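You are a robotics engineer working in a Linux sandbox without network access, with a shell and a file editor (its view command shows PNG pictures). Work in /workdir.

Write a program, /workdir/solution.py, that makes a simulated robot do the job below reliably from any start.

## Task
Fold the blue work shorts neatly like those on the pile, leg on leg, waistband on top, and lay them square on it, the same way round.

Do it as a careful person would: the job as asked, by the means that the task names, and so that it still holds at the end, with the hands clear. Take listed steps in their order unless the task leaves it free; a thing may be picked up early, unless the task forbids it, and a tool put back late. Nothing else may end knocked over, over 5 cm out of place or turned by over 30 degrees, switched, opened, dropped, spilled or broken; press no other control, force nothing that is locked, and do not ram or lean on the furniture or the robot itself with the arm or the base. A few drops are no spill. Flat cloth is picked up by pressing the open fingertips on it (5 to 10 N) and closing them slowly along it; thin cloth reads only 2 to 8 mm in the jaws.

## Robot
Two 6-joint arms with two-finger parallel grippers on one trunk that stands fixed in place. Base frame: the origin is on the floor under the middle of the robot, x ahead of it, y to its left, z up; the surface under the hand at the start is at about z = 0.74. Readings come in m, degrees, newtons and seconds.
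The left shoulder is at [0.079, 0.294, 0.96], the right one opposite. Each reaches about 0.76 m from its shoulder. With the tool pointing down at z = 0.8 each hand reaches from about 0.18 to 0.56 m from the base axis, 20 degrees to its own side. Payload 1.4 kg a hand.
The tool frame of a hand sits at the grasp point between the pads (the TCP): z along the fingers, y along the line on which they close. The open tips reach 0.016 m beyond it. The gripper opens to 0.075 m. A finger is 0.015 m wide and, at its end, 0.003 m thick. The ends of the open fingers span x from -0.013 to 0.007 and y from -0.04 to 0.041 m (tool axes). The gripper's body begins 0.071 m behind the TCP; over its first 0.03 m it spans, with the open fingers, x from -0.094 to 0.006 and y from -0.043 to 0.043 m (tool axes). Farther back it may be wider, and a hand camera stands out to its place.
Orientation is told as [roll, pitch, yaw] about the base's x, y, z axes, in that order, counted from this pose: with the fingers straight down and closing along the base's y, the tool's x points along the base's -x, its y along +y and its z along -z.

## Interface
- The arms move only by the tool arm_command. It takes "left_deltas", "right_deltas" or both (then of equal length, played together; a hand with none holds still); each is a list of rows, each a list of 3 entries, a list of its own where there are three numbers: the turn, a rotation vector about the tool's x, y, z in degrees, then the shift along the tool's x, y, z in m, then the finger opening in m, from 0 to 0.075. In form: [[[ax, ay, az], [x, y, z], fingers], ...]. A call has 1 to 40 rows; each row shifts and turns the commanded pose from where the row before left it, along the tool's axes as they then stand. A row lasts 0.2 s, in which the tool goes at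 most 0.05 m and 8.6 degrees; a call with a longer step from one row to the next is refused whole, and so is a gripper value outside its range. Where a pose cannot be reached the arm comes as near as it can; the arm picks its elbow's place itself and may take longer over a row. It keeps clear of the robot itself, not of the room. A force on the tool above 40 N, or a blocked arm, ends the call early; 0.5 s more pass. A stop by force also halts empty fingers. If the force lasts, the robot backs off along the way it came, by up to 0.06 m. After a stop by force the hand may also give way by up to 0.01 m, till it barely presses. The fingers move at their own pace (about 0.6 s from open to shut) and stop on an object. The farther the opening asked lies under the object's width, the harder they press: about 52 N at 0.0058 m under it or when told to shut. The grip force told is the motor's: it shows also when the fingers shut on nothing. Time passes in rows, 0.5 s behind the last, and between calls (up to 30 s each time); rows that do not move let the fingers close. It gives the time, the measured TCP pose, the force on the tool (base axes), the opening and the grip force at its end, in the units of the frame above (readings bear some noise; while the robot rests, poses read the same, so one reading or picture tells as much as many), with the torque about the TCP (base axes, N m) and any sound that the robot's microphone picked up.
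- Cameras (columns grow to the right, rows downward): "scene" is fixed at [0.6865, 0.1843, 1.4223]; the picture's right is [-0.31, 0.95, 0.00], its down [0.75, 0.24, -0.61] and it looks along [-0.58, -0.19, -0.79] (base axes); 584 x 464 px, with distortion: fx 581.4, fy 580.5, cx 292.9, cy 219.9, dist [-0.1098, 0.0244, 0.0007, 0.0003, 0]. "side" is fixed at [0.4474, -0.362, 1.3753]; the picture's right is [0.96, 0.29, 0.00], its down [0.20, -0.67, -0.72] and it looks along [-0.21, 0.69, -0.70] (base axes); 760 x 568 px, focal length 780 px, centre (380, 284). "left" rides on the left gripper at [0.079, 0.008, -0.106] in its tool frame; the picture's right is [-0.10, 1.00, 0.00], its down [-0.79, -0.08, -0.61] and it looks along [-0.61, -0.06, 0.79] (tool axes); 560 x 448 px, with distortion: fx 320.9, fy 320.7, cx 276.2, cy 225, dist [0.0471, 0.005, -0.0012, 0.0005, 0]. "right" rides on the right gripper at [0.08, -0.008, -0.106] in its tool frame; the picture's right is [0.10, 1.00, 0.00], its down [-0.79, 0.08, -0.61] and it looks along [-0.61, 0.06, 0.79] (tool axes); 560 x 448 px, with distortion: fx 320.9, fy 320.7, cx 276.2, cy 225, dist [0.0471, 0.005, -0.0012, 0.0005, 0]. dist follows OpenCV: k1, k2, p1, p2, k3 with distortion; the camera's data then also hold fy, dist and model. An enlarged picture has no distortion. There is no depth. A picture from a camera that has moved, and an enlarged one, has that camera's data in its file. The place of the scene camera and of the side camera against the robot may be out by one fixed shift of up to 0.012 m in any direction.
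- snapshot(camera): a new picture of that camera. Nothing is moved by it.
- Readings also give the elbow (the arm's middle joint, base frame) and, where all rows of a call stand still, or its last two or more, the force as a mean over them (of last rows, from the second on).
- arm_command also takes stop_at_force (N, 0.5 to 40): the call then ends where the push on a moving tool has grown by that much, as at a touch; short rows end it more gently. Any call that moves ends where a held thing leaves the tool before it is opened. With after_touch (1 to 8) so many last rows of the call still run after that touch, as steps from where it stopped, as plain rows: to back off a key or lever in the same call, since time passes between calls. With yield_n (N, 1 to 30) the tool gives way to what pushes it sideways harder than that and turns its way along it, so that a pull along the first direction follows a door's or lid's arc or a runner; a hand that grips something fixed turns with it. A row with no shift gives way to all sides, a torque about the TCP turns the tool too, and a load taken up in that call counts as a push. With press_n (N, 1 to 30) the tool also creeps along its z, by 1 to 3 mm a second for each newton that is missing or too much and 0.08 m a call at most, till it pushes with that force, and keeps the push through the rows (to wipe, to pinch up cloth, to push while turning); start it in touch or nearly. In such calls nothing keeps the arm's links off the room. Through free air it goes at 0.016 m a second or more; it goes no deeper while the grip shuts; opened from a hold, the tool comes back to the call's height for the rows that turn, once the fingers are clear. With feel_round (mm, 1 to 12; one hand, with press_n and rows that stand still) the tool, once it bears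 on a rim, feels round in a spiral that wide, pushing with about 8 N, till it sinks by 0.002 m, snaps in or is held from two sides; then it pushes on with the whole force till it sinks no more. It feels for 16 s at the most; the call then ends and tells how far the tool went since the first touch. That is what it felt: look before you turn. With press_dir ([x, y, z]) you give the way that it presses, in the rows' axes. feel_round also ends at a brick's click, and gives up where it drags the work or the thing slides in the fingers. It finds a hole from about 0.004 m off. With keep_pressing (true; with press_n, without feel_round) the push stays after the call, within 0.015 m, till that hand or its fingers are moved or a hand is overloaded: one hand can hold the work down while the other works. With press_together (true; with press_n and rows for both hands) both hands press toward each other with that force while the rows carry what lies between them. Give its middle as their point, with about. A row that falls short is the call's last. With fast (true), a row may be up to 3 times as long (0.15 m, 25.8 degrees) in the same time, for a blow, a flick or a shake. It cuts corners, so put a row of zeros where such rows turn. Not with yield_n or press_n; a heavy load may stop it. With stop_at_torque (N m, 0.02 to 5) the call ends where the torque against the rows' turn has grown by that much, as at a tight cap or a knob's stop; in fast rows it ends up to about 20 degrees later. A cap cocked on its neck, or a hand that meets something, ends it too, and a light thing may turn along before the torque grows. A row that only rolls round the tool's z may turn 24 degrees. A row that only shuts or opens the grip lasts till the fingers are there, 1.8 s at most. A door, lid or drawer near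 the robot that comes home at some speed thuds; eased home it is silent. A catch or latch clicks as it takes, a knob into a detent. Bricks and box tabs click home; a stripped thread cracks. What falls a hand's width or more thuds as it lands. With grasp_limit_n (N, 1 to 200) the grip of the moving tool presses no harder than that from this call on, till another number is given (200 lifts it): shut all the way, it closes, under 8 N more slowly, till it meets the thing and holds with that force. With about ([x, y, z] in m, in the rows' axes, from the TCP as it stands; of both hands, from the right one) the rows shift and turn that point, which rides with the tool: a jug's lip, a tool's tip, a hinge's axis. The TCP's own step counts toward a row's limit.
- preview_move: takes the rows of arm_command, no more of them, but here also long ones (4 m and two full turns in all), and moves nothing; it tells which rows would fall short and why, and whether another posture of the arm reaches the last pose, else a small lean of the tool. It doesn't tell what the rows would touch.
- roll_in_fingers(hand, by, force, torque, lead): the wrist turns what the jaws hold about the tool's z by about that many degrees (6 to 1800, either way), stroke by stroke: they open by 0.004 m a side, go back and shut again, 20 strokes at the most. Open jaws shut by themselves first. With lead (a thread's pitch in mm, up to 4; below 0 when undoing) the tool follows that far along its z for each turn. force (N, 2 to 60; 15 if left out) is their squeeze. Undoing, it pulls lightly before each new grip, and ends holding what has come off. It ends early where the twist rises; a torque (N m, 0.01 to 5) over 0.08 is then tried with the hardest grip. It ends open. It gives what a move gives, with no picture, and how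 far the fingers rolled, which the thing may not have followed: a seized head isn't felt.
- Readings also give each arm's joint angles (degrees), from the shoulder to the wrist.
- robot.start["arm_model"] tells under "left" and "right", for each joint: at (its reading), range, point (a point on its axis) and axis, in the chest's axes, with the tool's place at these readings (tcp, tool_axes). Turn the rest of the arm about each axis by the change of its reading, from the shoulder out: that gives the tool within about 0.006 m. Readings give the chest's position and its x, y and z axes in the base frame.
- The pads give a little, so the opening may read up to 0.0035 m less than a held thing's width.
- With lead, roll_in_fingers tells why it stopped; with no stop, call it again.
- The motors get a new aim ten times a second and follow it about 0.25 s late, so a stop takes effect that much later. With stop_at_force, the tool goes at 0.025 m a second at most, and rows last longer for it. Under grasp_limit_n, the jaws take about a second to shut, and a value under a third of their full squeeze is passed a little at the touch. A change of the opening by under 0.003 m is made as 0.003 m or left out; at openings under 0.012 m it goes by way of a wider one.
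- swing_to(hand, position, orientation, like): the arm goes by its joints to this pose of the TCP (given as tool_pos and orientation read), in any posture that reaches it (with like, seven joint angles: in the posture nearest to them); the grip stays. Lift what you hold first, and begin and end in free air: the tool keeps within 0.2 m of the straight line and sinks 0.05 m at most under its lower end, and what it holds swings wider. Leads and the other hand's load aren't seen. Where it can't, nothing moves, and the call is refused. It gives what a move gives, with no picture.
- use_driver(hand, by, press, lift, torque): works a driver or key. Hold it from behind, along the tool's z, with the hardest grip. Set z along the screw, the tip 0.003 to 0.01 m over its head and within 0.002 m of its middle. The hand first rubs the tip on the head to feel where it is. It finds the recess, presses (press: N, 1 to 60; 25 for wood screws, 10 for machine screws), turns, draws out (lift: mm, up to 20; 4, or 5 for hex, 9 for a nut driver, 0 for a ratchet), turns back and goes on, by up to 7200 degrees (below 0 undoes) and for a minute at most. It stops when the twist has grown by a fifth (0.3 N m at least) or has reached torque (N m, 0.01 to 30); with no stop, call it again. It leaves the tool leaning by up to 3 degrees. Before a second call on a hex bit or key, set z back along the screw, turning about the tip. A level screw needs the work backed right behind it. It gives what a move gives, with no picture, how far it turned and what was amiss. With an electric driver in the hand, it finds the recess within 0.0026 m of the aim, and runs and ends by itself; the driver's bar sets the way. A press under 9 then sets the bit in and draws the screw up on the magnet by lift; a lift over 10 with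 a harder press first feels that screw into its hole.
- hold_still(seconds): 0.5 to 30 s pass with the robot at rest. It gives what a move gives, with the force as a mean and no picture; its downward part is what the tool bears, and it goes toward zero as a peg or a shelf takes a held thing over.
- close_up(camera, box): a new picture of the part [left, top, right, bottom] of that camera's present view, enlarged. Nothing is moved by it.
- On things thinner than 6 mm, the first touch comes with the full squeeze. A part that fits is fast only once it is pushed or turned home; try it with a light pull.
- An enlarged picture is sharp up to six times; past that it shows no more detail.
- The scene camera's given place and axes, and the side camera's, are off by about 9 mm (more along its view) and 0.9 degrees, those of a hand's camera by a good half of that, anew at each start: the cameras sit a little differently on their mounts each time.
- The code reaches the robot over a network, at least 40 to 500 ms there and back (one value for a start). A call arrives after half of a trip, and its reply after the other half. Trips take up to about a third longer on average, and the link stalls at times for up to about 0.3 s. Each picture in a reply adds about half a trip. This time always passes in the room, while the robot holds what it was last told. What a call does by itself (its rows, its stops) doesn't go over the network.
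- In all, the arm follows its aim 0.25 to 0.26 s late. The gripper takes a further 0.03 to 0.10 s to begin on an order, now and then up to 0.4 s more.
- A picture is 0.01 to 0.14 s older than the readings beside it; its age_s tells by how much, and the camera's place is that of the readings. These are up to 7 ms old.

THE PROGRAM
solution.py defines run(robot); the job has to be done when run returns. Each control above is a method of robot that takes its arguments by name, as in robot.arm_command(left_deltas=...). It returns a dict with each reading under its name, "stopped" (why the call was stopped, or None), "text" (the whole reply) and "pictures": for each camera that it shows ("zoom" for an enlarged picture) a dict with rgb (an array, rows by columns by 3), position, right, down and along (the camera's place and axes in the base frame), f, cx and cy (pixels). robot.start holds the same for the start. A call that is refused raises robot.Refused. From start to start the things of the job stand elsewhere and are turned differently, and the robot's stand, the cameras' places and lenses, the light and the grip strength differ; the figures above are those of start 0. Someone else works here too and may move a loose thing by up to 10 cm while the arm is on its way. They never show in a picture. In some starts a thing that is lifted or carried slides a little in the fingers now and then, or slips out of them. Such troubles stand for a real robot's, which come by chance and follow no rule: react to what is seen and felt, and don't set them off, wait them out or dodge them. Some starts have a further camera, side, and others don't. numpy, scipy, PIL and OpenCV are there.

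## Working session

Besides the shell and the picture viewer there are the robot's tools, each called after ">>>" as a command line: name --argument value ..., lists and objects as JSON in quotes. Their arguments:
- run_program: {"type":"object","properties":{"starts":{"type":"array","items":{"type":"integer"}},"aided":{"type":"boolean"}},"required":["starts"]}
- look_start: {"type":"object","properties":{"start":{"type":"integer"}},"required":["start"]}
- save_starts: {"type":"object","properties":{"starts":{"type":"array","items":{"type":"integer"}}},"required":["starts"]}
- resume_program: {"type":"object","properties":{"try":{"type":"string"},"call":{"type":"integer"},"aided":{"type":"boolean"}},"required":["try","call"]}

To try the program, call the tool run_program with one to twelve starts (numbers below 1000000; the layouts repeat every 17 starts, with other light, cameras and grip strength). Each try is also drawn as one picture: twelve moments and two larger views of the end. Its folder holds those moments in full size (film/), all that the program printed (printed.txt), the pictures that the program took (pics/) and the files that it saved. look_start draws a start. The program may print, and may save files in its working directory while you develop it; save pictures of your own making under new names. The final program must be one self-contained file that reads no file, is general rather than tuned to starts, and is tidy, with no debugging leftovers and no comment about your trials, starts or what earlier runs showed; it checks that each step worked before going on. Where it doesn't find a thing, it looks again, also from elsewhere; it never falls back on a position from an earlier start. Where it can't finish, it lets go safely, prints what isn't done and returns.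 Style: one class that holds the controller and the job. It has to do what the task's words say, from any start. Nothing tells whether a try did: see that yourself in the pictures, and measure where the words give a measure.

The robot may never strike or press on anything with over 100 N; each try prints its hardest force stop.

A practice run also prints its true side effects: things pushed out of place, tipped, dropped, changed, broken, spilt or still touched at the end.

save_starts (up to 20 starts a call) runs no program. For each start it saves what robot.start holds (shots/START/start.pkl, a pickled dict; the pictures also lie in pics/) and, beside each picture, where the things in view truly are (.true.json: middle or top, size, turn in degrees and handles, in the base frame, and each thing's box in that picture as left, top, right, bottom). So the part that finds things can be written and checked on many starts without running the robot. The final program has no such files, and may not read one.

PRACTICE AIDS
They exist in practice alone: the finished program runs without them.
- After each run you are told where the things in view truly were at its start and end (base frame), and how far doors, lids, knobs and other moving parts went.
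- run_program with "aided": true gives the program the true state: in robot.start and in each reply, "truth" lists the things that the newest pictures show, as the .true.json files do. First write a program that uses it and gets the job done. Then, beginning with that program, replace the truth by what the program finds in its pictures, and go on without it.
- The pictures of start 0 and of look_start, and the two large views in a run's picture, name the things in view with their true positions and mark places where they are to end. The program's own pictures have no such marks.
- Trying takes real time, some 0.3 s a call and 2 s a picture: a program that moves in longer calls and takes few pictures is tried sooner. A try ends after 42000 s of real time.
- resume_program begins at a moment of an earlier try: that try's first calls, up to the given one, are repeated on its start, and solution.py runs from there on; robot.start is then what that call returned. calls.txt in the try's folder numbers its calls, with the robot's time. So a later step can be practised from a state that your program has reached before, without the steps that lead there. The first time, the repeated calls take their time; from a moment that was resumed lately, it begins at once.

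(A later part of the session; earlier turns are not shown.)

```bash
cd /workdir; cat src/b_control.py; cat dev/build.py; cat dev/e24.py; cat dev/spy.py
```

```text
class ShortsFolder:
    def __init__(self, robot):
        self.robot = robot
        self.last = robot.start
        self.grip = [OPEN, OPEN]
        self.bias = np.zeros(UNKNOWNS)
        self.anchor = [jacobian(hand, *self.reading(hand))[3:] for hand in BOTH]
        self.mount = np.zeros((2, 3))
        self.cameras = [camera for camera in HANDS + FIXED if camera in robot.start["pictures"]]
        self.gains = {}
        self.pile = None
        self.rest = self.now()  # where the hands can put down what they hold

    # Where the hands are, as read and in truth.

    def reading(self, hand):
        name = HANDS[hand]
        axes = Rot.from_euler("xyz", self.last[name + "_orientation"], degrees=True).as_matrix()
        return self.last[name + "_tool_pos"] + axes @ DOWN @ TIPS, axes @ DOWN

    def arm_errors(self, hand, tips, axes):
        """How each unknown turns the hand about its fingertips and shifts them."""
        joints = jacobian(hand, tips, axes)
        joints[..., 3:, :] -= self.anchor[hand]
        errors = np.zeros(joints.shape[:-1] + (UNKNOWNS,))
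        errors[..., 12 * hand:12 * hand + 6] = joints * JOINT_SIGMA
        errors[..., 3:, 12 * hand + 6:12 * hand + 9] = SHIFT_SIGMA * np.eye(3)
        return errors

    def now(self):
        """The true states of both hands."""
        states = []
        for hand in BOTH:
            tips, axes = self.reading(hand)
            error = self.arm_errors(hand, tips, axes) @ self.bias
            states.append(state_of(tips + error[3:], rotation(error[:3]) @ axes))
        return np.array(states)

    def as_read(self, hand, states, rounds=4):
        """The fingertips and axes that the robot reads when the hand is truly in these states."""
        true_tips, true_axes = states[..., :3], tool_axes(states)
        tips, axes = true_tips, true_axes
        for _ in range(rounds):
            error = self.arm_errors(hand, tips, axes) @ self.bias
            tips, axes = true_tips - error[..., 3:], rotation(-error[..., :3]) @ true_axes
        return tips, axes

    def holds(self, hand):
        return self.grip[hand] == 0 and self.last[HANDS[hand] + "_grip_width"] > 0.0008

    # Planning.

    def clearances(self, states, headroom):
        """What is left to the joints' limits, the robot itself, the table and the pile."""
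        gaps, arms = [], []
        for hand in BOTH:
            own = states[..., hand, :]
            arm = linkage(hand, *self.as_read(hand, own, rounds=2))
            centres = arm.origins[..., BALL_LINK, :] + np.einsum(
                "...kij,kj->...ki", arm.frames[..., BALL_LINK, :, :], BALLS[:, :3])
            true = own[..., None, :3] + (HAND_BALLS[:, :3] - TIPS) @ tool_axes(own).swapaxes(-1, -2)
            body, radii = true[..., :-2, :], HAND_BALLS[:-2, 3]
            nearest = [trunk_distance(centres[..., 6:, :]) - BALLS[6:, 3] + 0.003,
                       trunk_distance(true) - HAND_BALLS[:, 3] + 0.012,
                       body[..., 2] - radii - TABLE - headroom + MARGIN]
            if self.pile is not None:
                offsets = np.concatenate([local(self.pile, body), body[..., 2:] - PILE_TOP], -1)
                middle, half_sizes = [0.139, -0.158, -0.1], [0.139, 0.158, 0.1]
                nearest.append(box_distance(offsets - middle, half_sizes) - radii + 0.005)
            gaps += [arm.room] + [gap.min(-1, keepdims=True) for gap in nearest]
            arms.append(centres)
        apart = np.linalg.norm(arms[0][..., None, :] - arms[1][..., None, :, :], axis=-1)
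        gaps.append((apart - BALLS[:, 3, None] - BALLS[:, 3]).min(-1) - 0.006)
        return np.concatenate(gaps, -1)

    def plan(self, wanted, weights, smooth=0.0, tie=None, headroom=0.015):
        """The clear path nearest to the wanted one, both as [step, hand, state].

        weights are the costs of a centimetre or a degree of deviation, smooth those of a change
        in the deviation from step to step, and tie gives further terms to be kept near zero.
        """
        wanted = np.array(wanted, float)
        n = len(wanted)
        scale = np.array([0.01, 0.01, 0.01, 1, 1, 1])
        change = np.kron(np.diff(np.eye(n), axis=0), np.eye(12))
        change *= np.broadcast_to(smooth, (n - 1, 2, 6)).reshape(-1, 1)
        stiffness = change.T @ change + np.diag(np.broadcast_to(weights, wanted.shape).ravel() ** 2)
        probes = 0.05 * np.tile(np.eye(13, 12, -1), n)

        def path(deviation):
            return wanted + deviation.reshape(deviation.shape[:-1] + wanted.shape) * scale

        def faults(deviation, gain):
            terms = gain * np.maximum(MARGIN - self.clearances(path(deviation), headroom), 0)
            return terms if tie is None else np.concatenate([terms, tie(path(deviation))], -1)

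        def cost(deviation, gain):
            return deviation @ stiffness @ deviation + (faults(deviation, gain) ** 2).sum()

        def descend(x, gain):
            damping, least = 0.3, cost(x, gain)
            for _ in range(30):
                terms = faults(x + probes, gain)
                slope = (terms[1:] - terms[0]).transpose(1, 2, 0) / 0.05
                hessian = stiffness + block_diag(*(slope.transpose(0, 2, 1) @ slope))
                gradient = stiffness @ x + np.einsum("imk,im->ik", slope, terms[0]).ravel()
                gained = 0
                for _ in range(8):
                    trial = x - np.linalg.solve(hessian + damping * np.eye(len(x)), gradient)
                    gained = least - cost(trial, gain)
                    if gained > 0:
                        x, least, damping = trial, least - gained, damping / 3
                        break
                    damping *= 4
                if gained <= 2e-3 * least:
                    break
            return x

        found = []
        for lean in (0, -15, 15):
            x = np.tile([0, 0, 0, 0, 0, lean], 2 * n)
            for gain in (6e2, 2e3, 8e3):
                x = descend(x, gain)
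            found.append((self.clearances(path(x), headroom).min(), lean, path(x)))
            if found[-1][0] > MARGIN / 2:
                break
        return max(found)[-1]

    def plan_hands(self, hands, wanted, weights, headroom=0.015):
        """The states in which these hands are as near to wanted as they can be; others stay."""
        moving = np.isin(BOTH, hands)[:, None]
        wanted = np.where(moving, wanted, self.now())
        return self.plan([wanted], np.where(moving, weights, 300), headroom=headroom)[0]

    # Moving.

    def send(self, rows, openings, hands, **options):
        """One call of arm_command. Tells whether all of its rows were played."""
        for hand in hands:
            tips, axes = self.reading(hand)
            tcp, deltas = tips - axes @ TIPS, []
            for tips, turned, opening in zip(*self.as_read(hand, rows[:, hand]), openings):
                turn = Rot.from_matrix(axes.T @ turned).as_rotvec(degrees=True)
                shift = axes.T @ (tips - turned @ TIPS - tcp)
                deltas.append([turn.tolist(), shift.tolist(), float(opening[hand])])
                tcp, axes = tips - turned @ TIPS, turned
            options[HANDS[hand] + "_deltas"] = deltas
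            self.grip[hand] = openings[-1][hand]
        self.last = self.robot.arm_command(**options)
        return not self.last["stopped"] and "out of reach" not in self.last["text"]

    def play(self, path, hands=BOTH, speed=0.04, opening=None, settle=0, **options):
        """Go through the states of a path. After a stop that met nothing, go on to the rest."""
        path, hands = np.array(path), list(hands)
        openings = self.grip.copy() if opening is None else [opening] * 2
        stops = 0
        while True:
            rows, ahead, here = [], [], self.now()
            for i, there in enumerate(path):
                far = np.linalg.norm(there[hands, :3] - here[hands, :3], axis=1).max()
                turn = tool_axes(here[hands]).swapaxes(1, 2) @ tool_axes(there[hands])
                angle = np.degrees(Rot.from_matrix(turn).magnitude().max())
                n = int(max(far / speed, angle / 7)) + 1
                rows += list(np.linspace(here, there, n + 1)[1:])
                ahead += [i] * n
                here = there
            rows = np.array(rows + [here] * settle)[:40]
            complete = self.send(rows, [openings] * len(rows), hands, **options)
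            if complete and len(ahead) <= 40:
                return
            stops += not complete
            if stops > 3 or "force" in (self.last["stopped"] or ""):
                raise RuntimeError("an arm was stopped on its way")
            off = np.abs((rows - self.now())[:len(ahead), hands] * [1, 1, 1, 0.002, 0.002, 0.002])
            reached = ahead[min(off.sum((1, 2)).argmin() + 1, len(ahead) - 1)]
            path = path[min(reached + (stops > 1), len(path) - 1):]

    def make_good(self, states, hands=BOTH):
        """Make up for what the arms' sag and friction have left of the way to states."""
        for _ in range(2):
            if np.abs(self.now() - states)[list(hands), :3].max() > 0.005:
                self.play([states], hands, settle=1)

    def travel(self, goal, hands=BOTH, opening=None, height=0.84):
        """Go to goal through free air, not lower than height on the way."""
        start = self.now()
        moving = np.isin(BOTH, hands)
        share = np.clip(np.linspace(-0.125, 1.125, 9), 0, 1)[:, None, None] * moving[:, None]
        wanted = start + (np.array(goal) - start) * share
        wanted[1:-1, moving, 2] = np.maximum(wanted[1:-1, moving, 2], height)
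        weights = np.tile([0.5, 0.5, 2, 0.2, 0.2, 0.2], (9, 2, 1))
        weights[[1, -2], :, :2] = 3
        weights[[0, -1]] = weights[:, ~moving] = 300
        path = self.plan(wanted, weights, [1, 1, 1, 0.4, 0.4, 0.4])
        self.play(path[1:], hands, 0.044, opening, settle=1)

    def press(self, hand, force, rows=None, openings=None):
        """Play rows with one hand while it pushes straight down."""
        rows = np.array([self.now()] * 3) if rows is None else rows
        openings = [self.grip[hand]] * len(rows) if openings is None else openings
        down = -tool_axes(self.now()[hand])[2]
        return self.send(rows, np.c_[openings, openings], [hand], press_n=force,
                         press_dir=down.tolist())

    def touch(self, hand, states, force):
        """Bring the fingertips down on the cloth at states, until they sink no more."""
        self.play([raised(states, 0.008)], [hand], 0.025, settle=1)
        for _ in range(4):
            before = self.now()[hand, 2]
            self.press(hand, force)
            height = self.now()[hand, 2]
            if before - height < 0.003 or height < states[hand, 2] - 0.003 < before - 0.006:
                return

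    def gather(self, hand, force, fixed_finger=0):
        """Shut the jaws slowly along the cloth. The left (1) or right (-1) finger may stay put."""
        for _ in range(3):
            width, states = self.last[HANDS[hand] + "_grip_width"], self.now()
            openings = np.r_[np.arange(width - 0.005, 0.011, -0.005), 0]
            rows = np.array([states] * len(openings))
            travel = np.maximum(width - np.maximum(openings, 0.006), 0) / 2 * fixed_finger
            rows[:, hand, :2] += np.outer(travel, unit(states[hand, 3] + 90))
            rows[1:-1:2, hand, :2] += 0.0004 * unit(states[hand, 3])
            if self.press(hand, force, rows, openings):
                break
        self.rest[hand] = self.now()[hand]
        return self.holds(hand)

    def slide(self, hand, states, shift, force=4):
        """Press the fingertips on the cloth at states, and drag it along by shift."""
        self.travel(raised(states, 0.03), [hand], 0.04, max(0.83, states[hand, 2] + 0.06))
        self.touch(hand, states, force)
        goal = self.now()
        goal[hand, :2] += shift
        goal = self.plan_hands([hand], goal, [8, 8, 300, 0.3, 100, 0.3], 0.03)
        self.press(hand, force, np.linspace(self.now(), goal, int(np.hypot(*shift) / 0.012) + 2))
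        self.play([goal], [hand], settle=1)
        self.rise([hand], 0.12)

    def rise(self, hands, height=0.06):
        path = raised(self.now(), height * np.outer([0.3, 1], np.isin(BOTH, hands))[..., None])
        weights = np.where(np.isin(BOTH, hands)[:, None], [1, 1, 5, 0.3, 0.3, 0.3], 300)
        self.play(self.plan(path, weights), hands, 0.03)

    def let_go(self, hands, opening=0.06):
        self.play([self.now()], hands, opening=opening, settle=1)
        self.rise(hands, 0.07)

    def put_down(self):
        """Put down what the hands hold, let go of it, and take them clear."""
        holding = [hand for hand in BOTH if self.holds(hand)]
        if holding:
            goal = self.plan_hands(holding, raised(self.rest, 0.012), [8, 8, 8, 0.3, 0.3, 0.3])
            self.travel(goal, holding, height=0.8)
        self.let_go(BOTH)
        self.travel(SURVEY[-1], opening=OPEN, height=0.9)

    # Seeing.

    def view(self, camera, picture):
        """A picture as a view from where its camera truly is, as far as that is known."""
        view = make_view(picture)
        view.camera = camera
        if camera in HANDS:
            hand = HANDS.index(camera)
            view.pivot, view.tool = self.reading(hand)
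            view.centre = view.centre + view.tool @ self.mount[hand]
            view.errors = self.arm_errors(hand, view.pivot, view.tool)
            view.errors[:3, 12 * hand + 9:12 * hand + 12] = MOUNT_SIGMA * view.tool
            view.noise = np.array([0.005, 0.005, 0.005, 0.002, 0.002, 0.002])
        else:
            view.pivot = view.centre
            view.errors = FIXED_SIGMA[:, None] * np.eye(6, UNKNOWNS, 24 + 6 * FIXED.index(camera))
            view.noise = np.array([0.002, 0.002, 0.002, 0.001, 0.001, 0.001])
        return nudged(view, view.errors @ self.bias)

    def snap(self, cameras):
        return [self.view(c, self.robot.snapshot(camera=c)["pictures"][c]) for c in cameras]

    def look(self, *cameras):
        return [read_view(view, self.gains[view.camera])
                for view in self.snap(cameras or self.cameras)]

    def mount_shift(self, views):
        """How far a hand's camera sits from its told place, judged by the open fingertips."""
        view = views[0]
        corners = np.array([[0.007, side * (OPEN / 2 + 0.0028), 0.016] for side in (-1, 1)])
        corners = view.pivot + (corners - TIPS) @ view.tool.T
        # Only the fingers are dark in all the pictures.
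        bright = np.sort([each.image.max(2) for each in views], axis=0)[-2]
        found = []
        for left, top in np.round(project(view, corners)).astype(int) - 60:
            patch = bright[top:top + 120, left:left + 120]
            dark = patch < (np.percentile(patch, 1) + np.percentile(patch[:20], 15)) / 2
            dark = cv2.morphologyEx(dark.astype(np.uint8), cv2.MORPH_OPEN, np.ones((3, 3)))
            count, labels, stats, _ = cv2.connectedComponentsWithStats(dark)
            if count < 2:
                return np.zeros(3)
            rows, columns = np.nonzero(labels == 1 + stats[1:, cv2.CC_STAT_AREA].argmax())
            found.append([left + columns[rows < rows.min() + 3].mean(), top + rows.min()])
        result = least_squares(lambda d: (project(view, corners - view.tool @ d) - found).ravel(),
                               np.zeros(3), x_scale=0.001)
        return result.x if result.cost < 15 and np.linalg.norm(result.x) < 0.03 else np.zeros(3)

import pickle,numpy as np,glob
def fp(st): return tuple(float(x) for x in np.round(st['pictures']['scene']['position'],4))+(round(float(st['pictures']['scene']['rgb'].mean()),1),)
def source(): return ''.join(open(f).read() for f in sorted(glob.glob('/workdir/src/*.py')))
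def build(V={},watch=(),extra=''):
    VARS={fp(pickle.load(open(f'/workdir/shots/{n}/start.pkl','rb'))):v for n,v in V.items()}
    open('/workdir/solution.py','w').write(source()+open('/workdir/dev/spy.py').read()+extra+f'VARS={VARS}\nWATCH={list(watch)}\n')
def final(): open('/workdir/solution.py','w').write(source())
import sys;sys.path.insert(0,'/workdir/dev');from build import *
build(extra='''
ShortsFolder.fold_onto_pile = lambda s, p: None
ShortsFolder.square_up = lambda s: None
Spy.packet = Spy.shorts
''')


# ---- development wrapper
import pickle, sys, time
np.set_printoptions(suppress=True, precision=3, linewidth=200)
SKIP = {'arm_command', 'snapshot', 'fit', 'plan', 'plan_hands', '<lambda>', 'send', 'play', 'travel', 'press', 'look', 'call', '<listcomp>', '<genexpr>', 'inner', 'look_at', 'after', 'snap', 'persist'}
def where(n=2):
    f = sys._getframe(1); out = []
    while f and len(out) < n:
        if f.f_code.co_name not in SKIP: out.append(f.f_code.co_name)
        f = f.f_back
    return '<'.join(out)
class Spy:
    def __init__(s, robot):
        s.r = robot; s.start = robot.start; s.Refused = robot.Refused; s.n = 0; s.log = []; s.f = open('log.txt', 'w'); s.t0 = time.time(); s.truth = {}
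        s.note(robot.start)
    def note(s, o):
        for i, t in enumerate(o.get('truth') or []): s.truth[t['name'] + ('_top' if 'folded' in t['name'] and t['centre'][2] > 0.757 else '')] = t
    def say(s, *a): print(*a, file=s.f, flush=True)
    def arm_command(s, **kw):
        o = s.r.arm_command(**kw); s.n += 1; s.c.last = o; S = s.c.now()
        s.say('#%d %s t=%.0f w=%.0f' % (s.n, where(), o['time_s'], time.time() - s.t0), *['| %s %s %s F%s w%.4f' % (h[0], S[k, :3], S[k, 3:].round(0), np.round(o[h + '_wrist_force']), o[h + '_grip_width']) for k, h in enumerate(HANDS) if h + '_deltas' in kw], o['stopped'] or '')
        for l in o['text'].split('\n'):
            if 'of reach' in l or 'sound' in l: s.say('    !', l[:250])
        return o
    def snapshot(s, camera):
        o = s.r.snapshot(camera=camera); s.n += 1; s.note(o)
        s.log.append(dict(n=s.n, cam=camera, tag=where(), pic=o['pictures'][camera], read={k: v for k, v in s.c.last.items() if k != 'pictures'}, truth=list(s.truth.values()), bias=s.c.bias.copy(), mount=s.c.mount.copy(), pile=s.c.pile))
        if 'survey' in s.log[-1]['tag']: s.log[-1]['truth'] = list(s.truth.values())
        s.log[-1]['gains'] = dict(s.c.gains)
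        return o
    def shorts(s):
        t = s.truth.get('blue work shorts')
        if not t: return ''
        K = np.array(t['own_corners']); a = heading(K[2, :2] - K[1, :2]) - heading(np.array([0.48, 0.118])); b = np.r_[K[1, :2] - place([0, 0, a], [0, -0.317]), a]
        return 'true base %s corners %s neck %s top %.3f' % (b, ' '.join(str(local(b, k)) for k in K[[0, 3]]), local(b, t['neck']), t['top_z'])
    def pile(s):
        t = s.truth.get('folded blue shorts_top')
        if t: a = t['yaw'] + 90; return np.r_[t['centre'][:2] - place([0, 0, a], [0.139, -0.1585]), a]
    def packet(s):
        t, p = s.truth.get('blue work shorts'), s.pile()
        if t and p is not None: return 'hems %s waist %s neck %s box %s top %.3f' % tuple([' '.join(str(np.round(1000 * local(p, k)).astype(int)) for k in K) for K in (t['own_corners'][:2], t['own_corners'][2:], [t['neck']], t['corners'])] + [t['top_z']])
_fit, _overhang = fit, overhang
def run(robot):
    global fit
    spy = Spy(robot); c = spy.c = ShortsFolder(spy)
    if type(robot).__name__ == 'Fake': robot.attach(c)
    st = robot.start; key = tuple(np.round(st['pictures']['scene']['position'], 4)) + (st['pictures']['scene']['rgb'].mean(),)
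    V = VARS[min(VARS, key=lambda k: np.abs(np.array(k) - key).sum())] if VARS else {}
    spy.say('variant', V); vars(c).update(V); LAY[:2, 1] = V.get('D', LAY[0, 1])
    def fit(views, outline, pose, *a, **kw):
        r = _fit(views, outline, pose, *a, **kw)
        spy.say('    fit@%d %s' % (spy.n, where()), r.pose, 'from', np.array(pose), 'seen %.2f bare %.2f |' % (r.seen, r.bare), spy.pile() if outline is FOLDED else spy.shorts()); return r
    def watch(name, cams=()):
        f = getattr(c, name)
        def inner(*a, **kw):
            if cams and name == 'let_go': c.look(*cams); spy.say('    release', spy.shorts() if len(a[0]) == 2 else spy.packet())
            r = f(*a, **kw)
            if name in ('take', 'take_across', 'landing'): spy.say('    ', name, str(r).replace(chr(10), ''), c.pile if name == 'landing' else '')
            if name == 'survey': spy.say('    joints', np.degrees(c.bias[:24].reshape(2, 12)[:, :6] * JOINT_SIGMA).round(1).tolist(), 'mount', (1000 * c.mount).round(1).tolist())
            if cams and name != 'let_go': c.look(*cams)
            return r
        setattr(c, name, inner)
    for name in ('take', 'take_across', 'landing', 'survey'): watch(name)
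    for name, cams in WATCH: watch(name, cams)
    _plan = c.plan
    def plan(wanted, weights, *a, **kw):
        S = _plan(wanted, weights, *a, **kw); M = c.clearances(S, kw.get('headroom', 0.015))
        if M.min() < 0.011: spy.say('    tight', where(3), [int(i) for i in np.unravel_index(M.argmin(), M.shape)], '%.3f' % M.min())
        return S
    c.plan = plan
    global overhang
    def overhang(view, pose):
        r = _overhang(view, pose); spy.say('    overhang', (1000 * r).round(), spy.packet()); return r
    try:
        c.run()
        if 'after' in globals(): after(c, spy)
    except Exception:
        import traceback; spy.say(traceback.format_exc()); print('EXC', traceback.format_exc()[-200:])
    finally:
        spy.log[0]['first'] = dict(robot.start, pictures=list(robot.start['pictures'])); pickle.dump(spy.log, open('log.pkl', 'wb')); spy.say('END', spy.packet()); print(V, 't=%.0f' % c.last['time_s'], spy.packet()); fit = _fit
```

```bash
cd /workdir; for n in 253 244 203 222 234 249 221 240 247 250 252 241; do echo "== $n"; grep -E "fit@.*(lag<|find_base<lay_over|find_halved)|^     take " runs/034_start$n/log.txt | cut -c1-230; done | head -150
```

```text
== 253
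     take [0.083 0.297] 
     take [0.431 0.17 ] 
    fit@54 find_base<lay_over [ 0.192  0.016 14.906] from [ 0.192  0.015 14.962] seen 0.77 bare 0.00 | true base [ 0.199  0.014 14.882] corners [ 0.061 -0.07 ] [ 0.464 -0.061] neck [ 0.479 -0.001] top 0.925
    fit@59 lag<lay_over [ 0.193  0.015 14.751] from [ 0.192  0.016 14.906] seen 0.56 bare 0.00 | true base [ 0.199  0.014 14.882] corners [ 0.067 -0.204] [ 0.468 -0.148] neck [ 0.479 -0.002] top 0.782
    fit@59 lag<lay_over [ 0.19   0.029 13.855] from [ 0.19   0.029 14.751] seen 1.00 bare 0.00 | true base [ 0.199  0.014 14.882] corners [ 0.067 -0.204] [ 0.468 -0.148] neck [ 0.479 -0.002] top 0.782
    fit@64 find_base<lay_over [ 0.192  0.016 14.849] from [ 0.193  0.015 14.751] seen 0.77 bare 0.00 | true base [ 0.199  0.014 14.882] corners [ 0.057 -0.078] [ 0.471 -0.069] neck [ 0.479 -0.001] top 0.930
    fit@69 lag<lay_over [ 0.194  0.015 14.648] from [ 0.192  0.016 14.849] seen 0.60 bare 0.00 | true base [ 0.201  0.015 14.521] corners [ 0.065 -0.213] [ 0.467 -0.151] neck [ 0.479 -0.004] top 0.779
    fit@69 lag<lay_over [ 0.192  0.024 13.408] from [ 0.19   0.029 14.648] seen 1.00 bare 0.00 | true base [ 0.201  0.015 14.521] corners [ 0.065 -0.213] [ 0.467 -0.151] neck [ 0.479 -0.004] top 0.779
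    fit@76 find<find_halved [ 0.195  0.017 14.562] from [ 0.194  0.015 14.648] seen 0.98 bare 0.00 | true base [ 0.2    0.015 14.466] corners [ 0.021 -0.278] [ 0.471 -0.182] neck [ 0.479 -0.002] top 0.789
    fit@106 find<find_halved [ 0.196  0.017 14.303] from [ 0.195  0.017 14.562] seen 0.94 bare 0.00 | true base [ 0.2    0.015 14.466] corners [ 0.009 -0.307] [ 0.471 -0.185] neck [ 0.479 -0.003] top 0.768
== 244
     take [0.071 0.301] 
     take [0.435 0.174] 
    fit@75 find_base<lay_over [ 0.22   0.059 20.592] from [ 0.219  0.06  20.413] seen 0.76 bare 0.00 | true base [ 0.225  0.062 20.008] corners [ 0.042 -0.083] [ 0.463 -0.045] neck [ 0.478 -0.003] top 0.927
    fit@80 lag<lay_over [ 0.221  0.06  19.774] from [ 0.22   0.059 20.592] seen 0.54 bare 0.00 | true base [ 0.225  0.062 20.008] corners [ 0.051 -0.21 ] [ 0.459 -0.129] neck [ 0.478 -0.011] top 0.794
    fit@80 lag<lay_over [ 0.219  0.066 17.005] from [ 0.216  0.074 19.774] seen 1.00 bare 0.00 | true base [ 0.225  0.062 20.008] corners [ 0.051 -0.21 ] [ 0.459 -0.129] neck [ 0.478 -0.011] top 0.794
    fit@87 find<find_halved [ 0.225  0.062 19.098] from [ 0.221  0.06  19.774] seen 0.92 bare 0.00 | true base [ 0.224  0.061 19.879] corners [ 0.004 -0.232] [ 0.473 -0.194] neck [ 0.478 -0.009] top 0.777
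    fit@115 find<find_halved [ 0.226  0.061 19.008] from [ 0.225  0.062 19.098] seen 0.97 bare 0.01 | true base [ 0.225  0.061 19.943] corners [ 0.012 -0.312] [ 0.471 -0.2  ] neck [ 0.478 -0.012] top 0.772
== 203
     take [0.083 0.298] 
     take [0.43 0.17] 
    fit@55 find_base<lay_over [ 0.194  0.021 14.499] from [ 0.195  0.021 14.403] seen 0.80 bare 0.00 | true base [ 0.198  0.019 14.309] corners [ 0.065 -0.075] [ 0.461 -0.057] neck [ 0.48  -0.001] top 0.923
    fit@60 lag<lay_over [ 0.196  0.02  14.415] from [ 0.194  0.021 14.499] seen 0.93 bare 0.00 | true base [ 0.199  0.021 14.001] corners [ 0.068 -0.205] [ 0.458 -0.137] neck [ 0.48  -0.004] top 0.783
    fit@60 lag<lay_over [ 0.195  0.024 11.929] from [ 0.192  0.034 14.415] seen 0.92 bare 0.00 | true base [ 0.199  0.021 14.001] corners [ 0.068 -0.205] [ 0.458 -0.137] neck [ 0.48  -0.004] top 0.783
    fit@67 find<find_halved [ 0.197  0.023 14.059] from [ 0.196  0.02  14.415] seen 0.99 bare 0.00 | true base [ 0.2    0.021 13.844] corners [ 0.004 -0.225] [ 0.468 -0.175] neck [ 0.479 -0.003] top 0.774
    fit@95 find<find_halved [ 0.197  0.022 13.961] from [ 0.197  0.023 14.059] seen 1.00 bare 0.00 | true base [ 0.2    0.02  13.844] corners [ 0.008 -0.308] [ 0.466 -0.184] neck [ 0.478 -0.003] top 0.773
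== 222
     take [0.077 0.294] 
     take [0.432 0.171] 
    fit@55 find_base<lay_over [ 0.206 -0.028 22.187] from [ 0.205 -0.027 22.2  ] seen 0.58 bare 0.00 | true base [ 0.21  -0.023 21.875] corners [ 0.069 -0.089] [ 0.463 -0.059] neck [ 0.479 -0.001] top 0.933
    fit@60 lag<lay_over [ 0.206 -0.028 21.864] from [ 0.206 -0.028 22.187] seen 0.58 bare 0.00 | true base [ 0.21  -0.023 21.875] corners [ 0.063 -0.231] [ 0.463 -0.136] neck [ 0.479 -0.002] top 0.780
    fit@60 lag<lay_over [ 0.202 -0.016 23.644] from [ 0.201 -0.015 21.864] seen 1.00 bare 0.00 | true base [ 0.21  -0.023 21.875] corners [ 0.063 -0.231] [ 0.463 -0.136] neck [ 0.479 -0.002] top 0.780
    fit@65 find_base<lay_over [ 0.206 -0.026 21.906] from [ 0.206 -0.028 21.864] seen 0.60 bare 0.00 | true base [ 0.21  -0.023 21.875] corners [ 0.064 -0.095] [ 0.468 -0.065] neck [ 0.479 -0.001] top 0.939
    fit@70 lag<lay_over [ 0.206 -0.028 21.912] from [ 0.206 -0.026 21.906] seen 0.59 bare 0.00 | true base [ 0.21  -0.023 21.875] corners [ 0.067 -0.237] [ 0.466 -0.145] neck [ 0.479 -0.004] top 0.780
    fit@70 lag<lay_over [ 0.206 -0.024 23.852] from [ 0.201 -0.014 21.912] seen 1.00 bare 0.00 | true base [ 0.21  -0.023 21.875] corners [ 0.067 -0.237] [ 0.466 -0.145] neck [ 0.479 -0.004] top 0.780
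    fit@77 find<find_halved [ 0.206 -0.025 22.152] from [ 0.206 -0.028 21.912] seen 0.99 bare 0.00 | true base [ 0.21  -0.023 21.875] corners [ 0.064 -0.262] [ 0.474 -0.175] neck [ 0.479 -0.001] top 0.776
    fit@104 find<find_halved [ 0.207 -0.024 21.883] from [ 0.206 -0.025 22.152] seen 0.99 bare 0.00 | true base [ 0.21  -0.023 21.875] corners [ 0.027 -0.302] [ 0.474 -0.177] neck [ 0.479 -0.002] top 0.769
== 234
     take [0.079 0.291] 
     take [0.427 0.174] 
    fit@65 find_base<lay_over [ 0.214 -0.034 23.338] from [ 0.213 -0.035 23.399] seen 0.62 bare 0.00 | true base [ 0.215 -0.035 23.012] corners [ 0.073 -0.087] [ 0.462 -0.051] neck [ 0.479 -0.   ] top 0.929
    fit@70 lag<lay_over [ 0.213 -0.037 23.081] from [ 0.214 -0.034 23.338] seen 0.80 bare 0.00 | true base [ 0.215 -0.035 23.012] corners [ 0.077 -0.221] [ 0.467 -0.137] neck [ 0.479 -0.003] top 0.780
    fit@70 lag<lay_over [ 0.215 -0.036 23.14 ] from [ 0.208 -0.023 23.081] seen 1.00 bare 0.00 | true base [ 0.215 -0.035 23.012] corners [ 0.077 -0.221] [ 0.467 -0.137] neck [ 0.479 -0.003] top 0.780
    fit@77 find<find_halved [ 0.214 -0.036 23.395] from [ 0.213 -0.037 23.081] seen 0.98 bare 0.00 | true base [ 0.215 -0.035 23.012] corners [ 0.068 -0.216] [ 0.477 -0.171] neck [ 0.48  -0.001] top 0.779
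    fit@103 find<find_halved [ 0.215 -0.037 23.644] from [ 0.214 -0.036 23.395] seen 1.00 bare 0.00 | true base [ 0.215 -0.037 23.175] corners [ 0.02  -0.313] [ 0.476 -0.177] neck [ 0.479 -0.001] top 0.770
== 249
     take [0.091 0.3  ] 
     take [0.431 0.172] 
    fit@54 find_base<lay_over [ 0.196  0.023 15.042] from [ 0.193  0.022 15.392] seen 0.45 bare 0.00 | true base [ 0.198  0.021 14.984] corners [ 0.063 -0.073] [ 0.456 -0.057] neck [ 0.48  -0.001] top 0.924
    fit@59 lag<lay_over [ 0.194  0.02  15.506] from [ 0.196  0.023 15.042] seen 0.74 bare 0.00 | true base [ 0.199  0.021 14.882] corners [ 0.074 -0.201] [ 0.463 -0.142] neck [ 0.479 -0.002] top 0.785
    fit@59 lag<lay_over [ 0.193  0.028 15.476] from [ 0.19   0.034 15.506] seen 1.00 bare 0.00 | true base [ 0.199  0.021 14.882] corners [ 0.074 -0.201] [ 0.463 -0.142] neck [ 0.479 -0.002] top 0.785
    fit@64 find_base<lay_over [ 0.196  0.023 14.893] from [ 0.194  0.02  15.506] seen 0.46 bare 0.00 | true base [ 0.199  0.021 14.882] corners [ 0.064 -0.077] [ 0.462 -0.061] neck [ 0.479 -0.001] top 0.926
    fit@69 lag<lay_over [ 0.194  0.02  15.559] from [ 0.196  0.023 14.893] seen 0.73 bare 0.00 | true base [ 0.2    0.022 14.623] corners [ 0.075 -0.211] [ 0.463 -0.148] neck [ 0.479 -0.006] top 0.784
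    fit@69 lag<lay_over [ 0.195  0.021 15.219] from [ 0.19   0.034 15.559] seen 1.00 bare 0.00 | true base [ 0.2    0.022 14.623] corners [ 0.075 -0.211] [ 0.463 -0.148] neck [ 0.479 -0.006] top 0.784
    fit@76 find<find_halved [ 0.196  0.024 14.752] from [ 0.194  0.02  15.559] seen 0.96 bare 0.00 | true base [ 0.2    0.022 14.623] corners [ 0.036 -0.212] [ 0.473 -0.179] neck [ 0.479 -0.002] top 0.780
    fit@103 find<find_halved [ 0.197  0.022 14.617] from [ 0.196  0.024 14.752] seen 0.99 bare 0.00 | true base [ 0.2    0.022 14.623] corners [ 0.019 -0.309] [ 0.47  -0.186] neck [ 0.479 -0.004] top 0.773
== 221
     take [0.091 0.286] 
     take [0.435 0.17 ] 
    fit@84 find_base<lay_over [0.183 0.089 4.103] from [0.183 0.089 4.009] seen 0.47 bare 0.00 | true base [0.188 0.086 3.854] corners [ 0.066 -0.085] [ 0.458 -0.051] neck [ 0.479 -0.001] top 0.920
    fit@89 lag<lay_over [0.184 0.09  3.944] from [0.183 0.089 4.103] seen 0.49 bare 0.00 | true base [0.188 0.086 3.854] corners [ 0.059 -0.193] [ 0.462 -0.141] neck [ 0.48  -0.004] top 0.780
    fit@89 lag<lay_over [0.185 0.093 0.965] from [0.183 0.105 3.944] seen 1.00 bare 0.00 | true base [0.188 0.086 3.854] corners [ 0.059 -0.193] [ 0.462 -0.141] neck [ 0.48  -0.004] top 0.780
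    fit@96 find<find_halved [0.188 0.091 3.46 ] from [0.184 0.09  3.944] seen 0.99 bare 0.00 | true base [0.191 0.087 3.155] corners [ 0.011 -0.201] [ 0.472 -0.172] neck [ 0.479 -0.002] top 0.779
    fit@126 find<find_halved [0.188 0.089 2.954] from [0.188 0.091 3.46 ] seen 1.00 bare 0.00 | true base [0.191 0.087 3.044] corners [ 0.013 -0.318] [ 0.468 -0.189] neck [ 0.477 -0.006] top 0.773
== 240
     take [0.073 0.3  ] 
     take [0.433 0.17 ] 
    fit@54 find_base<lay_over [ 0.196  0.021 14.878] from [ 0.195  0.021 15.201] seen 0.59 bare 0.00 | true base [ 0.197  0.021 15.086] corners [ 0.057 -0.082] [ 0.458 -0.055] neck [ 0.48  -0.001] top 0.931
    fit@59 lag<lay_over [ 0.196  0.02  14.996] from [ 0.196  0.021 14.878] seen 0.92 bare 0.00 | true base [ 0.197  0.021 15.086] corners [ 0.061 -0.216] [ 0.463 -0.141] neck [ 0.48  -0.006] top 0.782
    fit@59 lag<lay_over [ 0.197  0.021 15.44 ] from [ 0.192  0.034 14.996] seen 1.00 bare 0.00 | true base [ 0.197  0.021 15.086] corners [ 0.061 -0.216] [ 0.463 -0.141] neck [ 0.48  -0.006] top 0.782
    fit@67 find<find_halved [ 0.198  0.022 14.477] from [ 0.196  0.02  14.996] seen 0.94 bare 0.00 | true base [ 0.198  0.021 14.984] corners [ 0.006 -0.226] [ 0.466 -0.183] neck [ 0.479 -0.003] top 0.778
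    fit@94 find<find_halved [ 0.198  0.022 14.318] from [ 0.198  0.022 14.477] seen 1.00 bare 0.00 | true base [ 0.199  0.021 14.882] corners [ 0.008 -0.306] [ 0.463 -0.19 ] neck [ 0.478 -0.005] top 0.773
== 247
     take [0.068 0.302] 
     take [0.434 0.17 ] 
    fit@64 find_base<lay_over [0.217 0.076 5.728] from [0.212 0.075 3.79 ] seen 0.09 bare 0.00 | true base [0.218 0.08  7.126] corners [ 0.039 -0.1  ] [ 0.451 -0.085] neck [ 0.474 -0.003] top 0.926
    fit@69 lag<lay_over [0.225 0.082 5.055] from [0.217 0.076 5.728] seen 0.84 bare 0.00 | true base [0.221 0.08  6.459] corners [ 0.05  -0.231] [ 0.454 -0.151] neck [ 0.475 -0.005] top 0.781
    fit@69 lag<lay_over [0.227 0.079 5.894] from [0.223 0.097 5.055] seen 1.00 bare 0.00 | true base [0.221 0.08  6.459] corners [ 0.05  -0.231] [ 0.454 -0.151] neck [ 0.475 -0.005] top 0.781
    fit@76 find<find_halved [0.222 0.082 6.388] from [0.225 0.082 5.055] seen 1.00 bare 0.00 | true base [0.221 0.08  6.459] corners [ 0.033 -0.23 ] [ 0.462 -0.182] neck [ 0.474 -0.002] top 0.776
    fit@104 find<find_halved [0.224 0.081 5.483] from [0.222 0.082 6.388] seen 0.87 bare 0.00 | true base [0.222 0.08  6.35 ] corners [ 0.007 -0.309] [ 0.459 -0.194] neck [ 0.474 -0.008] top 0.774
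== 250
     take [0.066 0.297] 
     take [0.431 0.169] 
    fit@54 find_base<lay_over [ 0.201 -0.005 18.406] from [ 0.2   -0.006 18.565] seen 0.80 bare 0.00 | true base [ 0.203  0.001 18.305] corners [ 0.062 -0.095] [ 0.466 -0.058] neck [ 0.48  -0.001] top 0.930
    fit@59 lag<lay_over [ 0.2   -0.006 18.367] from [ 0.201 -0.005 18.406] seen 0.80 bare 0.00 | true base [ 0.204  0.001 18.206] corners [ 0.059 -0.233] [ 0.467 -0.14 ] neck [ 0.48  -0.001] top 0.780
    fit@59 lag<lay_over [ 0.197  0.003 18.   ] from [ 0.195  0.008 18.367] seen 1.00 bare 0.00 | true base [ 0.204  0.001 18.206] corners [ 0.059 -0.233] [ 0.467 -0.14 ] neck [ 0.48  -0.001] top 0.780
    fit@64 find_base<lay_over [ 0.2   -0.005 18.402] from [ 0.2   -0.006 18.367] seen 0.81 bare 0.00 | true base [ 0.204  0.001 18.206] corners [ 0.055 -0.1  ] [ 0.47  -0.062] neck [ 0.48 -0.  ] top 0.930
    fit@69 lag<lay_over [ 0.2   -0.006 18.366] from [ 0.2   -0.005 18.402] seen 0.80 bare 0.00 | true base [ 0.204  0.001 18.206] corners [ 0.062 -0.241] [ 0.468 -0.145] neck [ 0.48  -0.001] top 0.781
    fit@69 lag<lay_over [ 0.201 -0.005 18.082] from [ 0.195  0.008 18.366] seen 1.00 bare 0.00 | true base [ 0.204  0.001 18.206] corners [ 0.062 -0.241] [ 0.468 -0.145] neck [ 0.48  -0.001] top 0.781
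    fit@76 find<find_halved [ 0.199 -0.009 19.365] from [ 0.2   -0.006 18.366] seen 0.95 bare 0.00 | true base [ 0.204  0.001 18.206] corners [ 0.049 -0.228] [ 0.473 -0.171] neck [ 0.48 -0.  ] top 0.783
    fit@106 find<find_halved [ 0.2   -0.009 19.293] from [ 0.199 -0.009 19.365] seen 0.98 bare 0.00 | true base [ 0.205  0.001 18.268] corners [ 0.024 -0.312] [ 0.471 -0.179] neck [ 0.479 -0.001] top 0.770
== 252
     take [0.083 0.291] 
     take [0.431 0.171] 
    fit@54 find_base<lay_over [ 0.199  0.004 18.297] from [ 0.198  0.003 18.721] seen 0.63 bare 0.00 | true base [ 0.202 -0.003 18.366] corners [ 0.065 -0.072] [ 0.462 -0.054] neck [ 0.479 -0.001] top 0.929
    fit@59 lag<lay_over [ 0.199 -0.001 18.783] from [ 0.199  0.004 18.297] seen 0.80 bare 0.00 | true base [ 0.202 -0.003 18.206] corners [ 0.069 -0.205] [ 0.464 -0.138] neck [ 0.48  -0.002] top 0.781
    fit@59 lag<lay_over [ 0.199  0.003 18.483] from [ 0.194  0.014 18.783] seen 1.00 bare 0.00 | true base [ 0.202 -0.003 18.206] corners [ 0.069 -0.205] [ 0.464 -0.138] neck [ 0.48  -0.002] top 0.781
    fit@67 find<find_halved [ 0.195  0.006 17.485] from [ 0.199 -0.001 18.783] seen 0.98 bare 0.00 | true base [ 0.2   -0.001 16.954] corners [ 0.08  -0.248] [ 0.476 -0.169] neck [0.481 0.001] top 0.781
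    fit@94 find<find_halved [ 0.196  0.005 17.521] from [ 0.195  0.006 17.485] seen 0.98 bare 0.00 | true base [ 0.2   -0.001 16.954] corners [ 0.028 -0.291] [ 0.474 -0.174] neck [ 0.48 -0.  ] top 0.781
== 241
     take [0.069 0.3  ] 
     take [0.43 0.17] 
    fit@54 find_base<lay_over [ 0.194  0.016 14.238] from [ 0.192  0.016 14.553] seen 0.44 bare 0.00 | true base [ 0.196  0.018 14.207] corners [ 0.047 -0.083] [ 0.461 -0.056] neck [0.478 0.   ] top 0.929
    fit@59 lag<lay_over [ 0.194  0.015 14.295] from [ 0.194  0.016 14.238] seen 0.80 bare 0.00 | true base [ 0.196  0.018 14.207] corners [ 0.048 -0.218] [ 0.458 -0.141] neck [ 0.479 -0.002] top 0.782
    fit@59 lag<lay_over [ 0.195  0.017 13.529] from [ 0.19   0.029 14.295] seen 1.00 bare 0.00 | true base [ 0.196  0.018 14.207] corners [ 0.048 -0.218] [ 0.458 -0.141] neck [ 0.479 -0.002] top 0.782
    fit@66 find<find_halved [ 0.193  0.015 14.978] from [ 0.194  0.015 14.295] seen 0.99 bare 0.00 | true base [ 0.196  0.018 14.207] corners [ 0.001 -0.228] [ 0.47  -0.178] neck [ 0.479 -0.001] top 0.773
    fit@94 find<find_halved [ 0.195  0.015 14.588] from [ 0.193  0.015 14.978] seen 0.99 bare 0.00 | true base [ 0.197  0.018 14.104] corners [ 0.009 -0.31 ] [ 0.467 -0.185] neck [ 0.478 -0.003] top 0.773
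```

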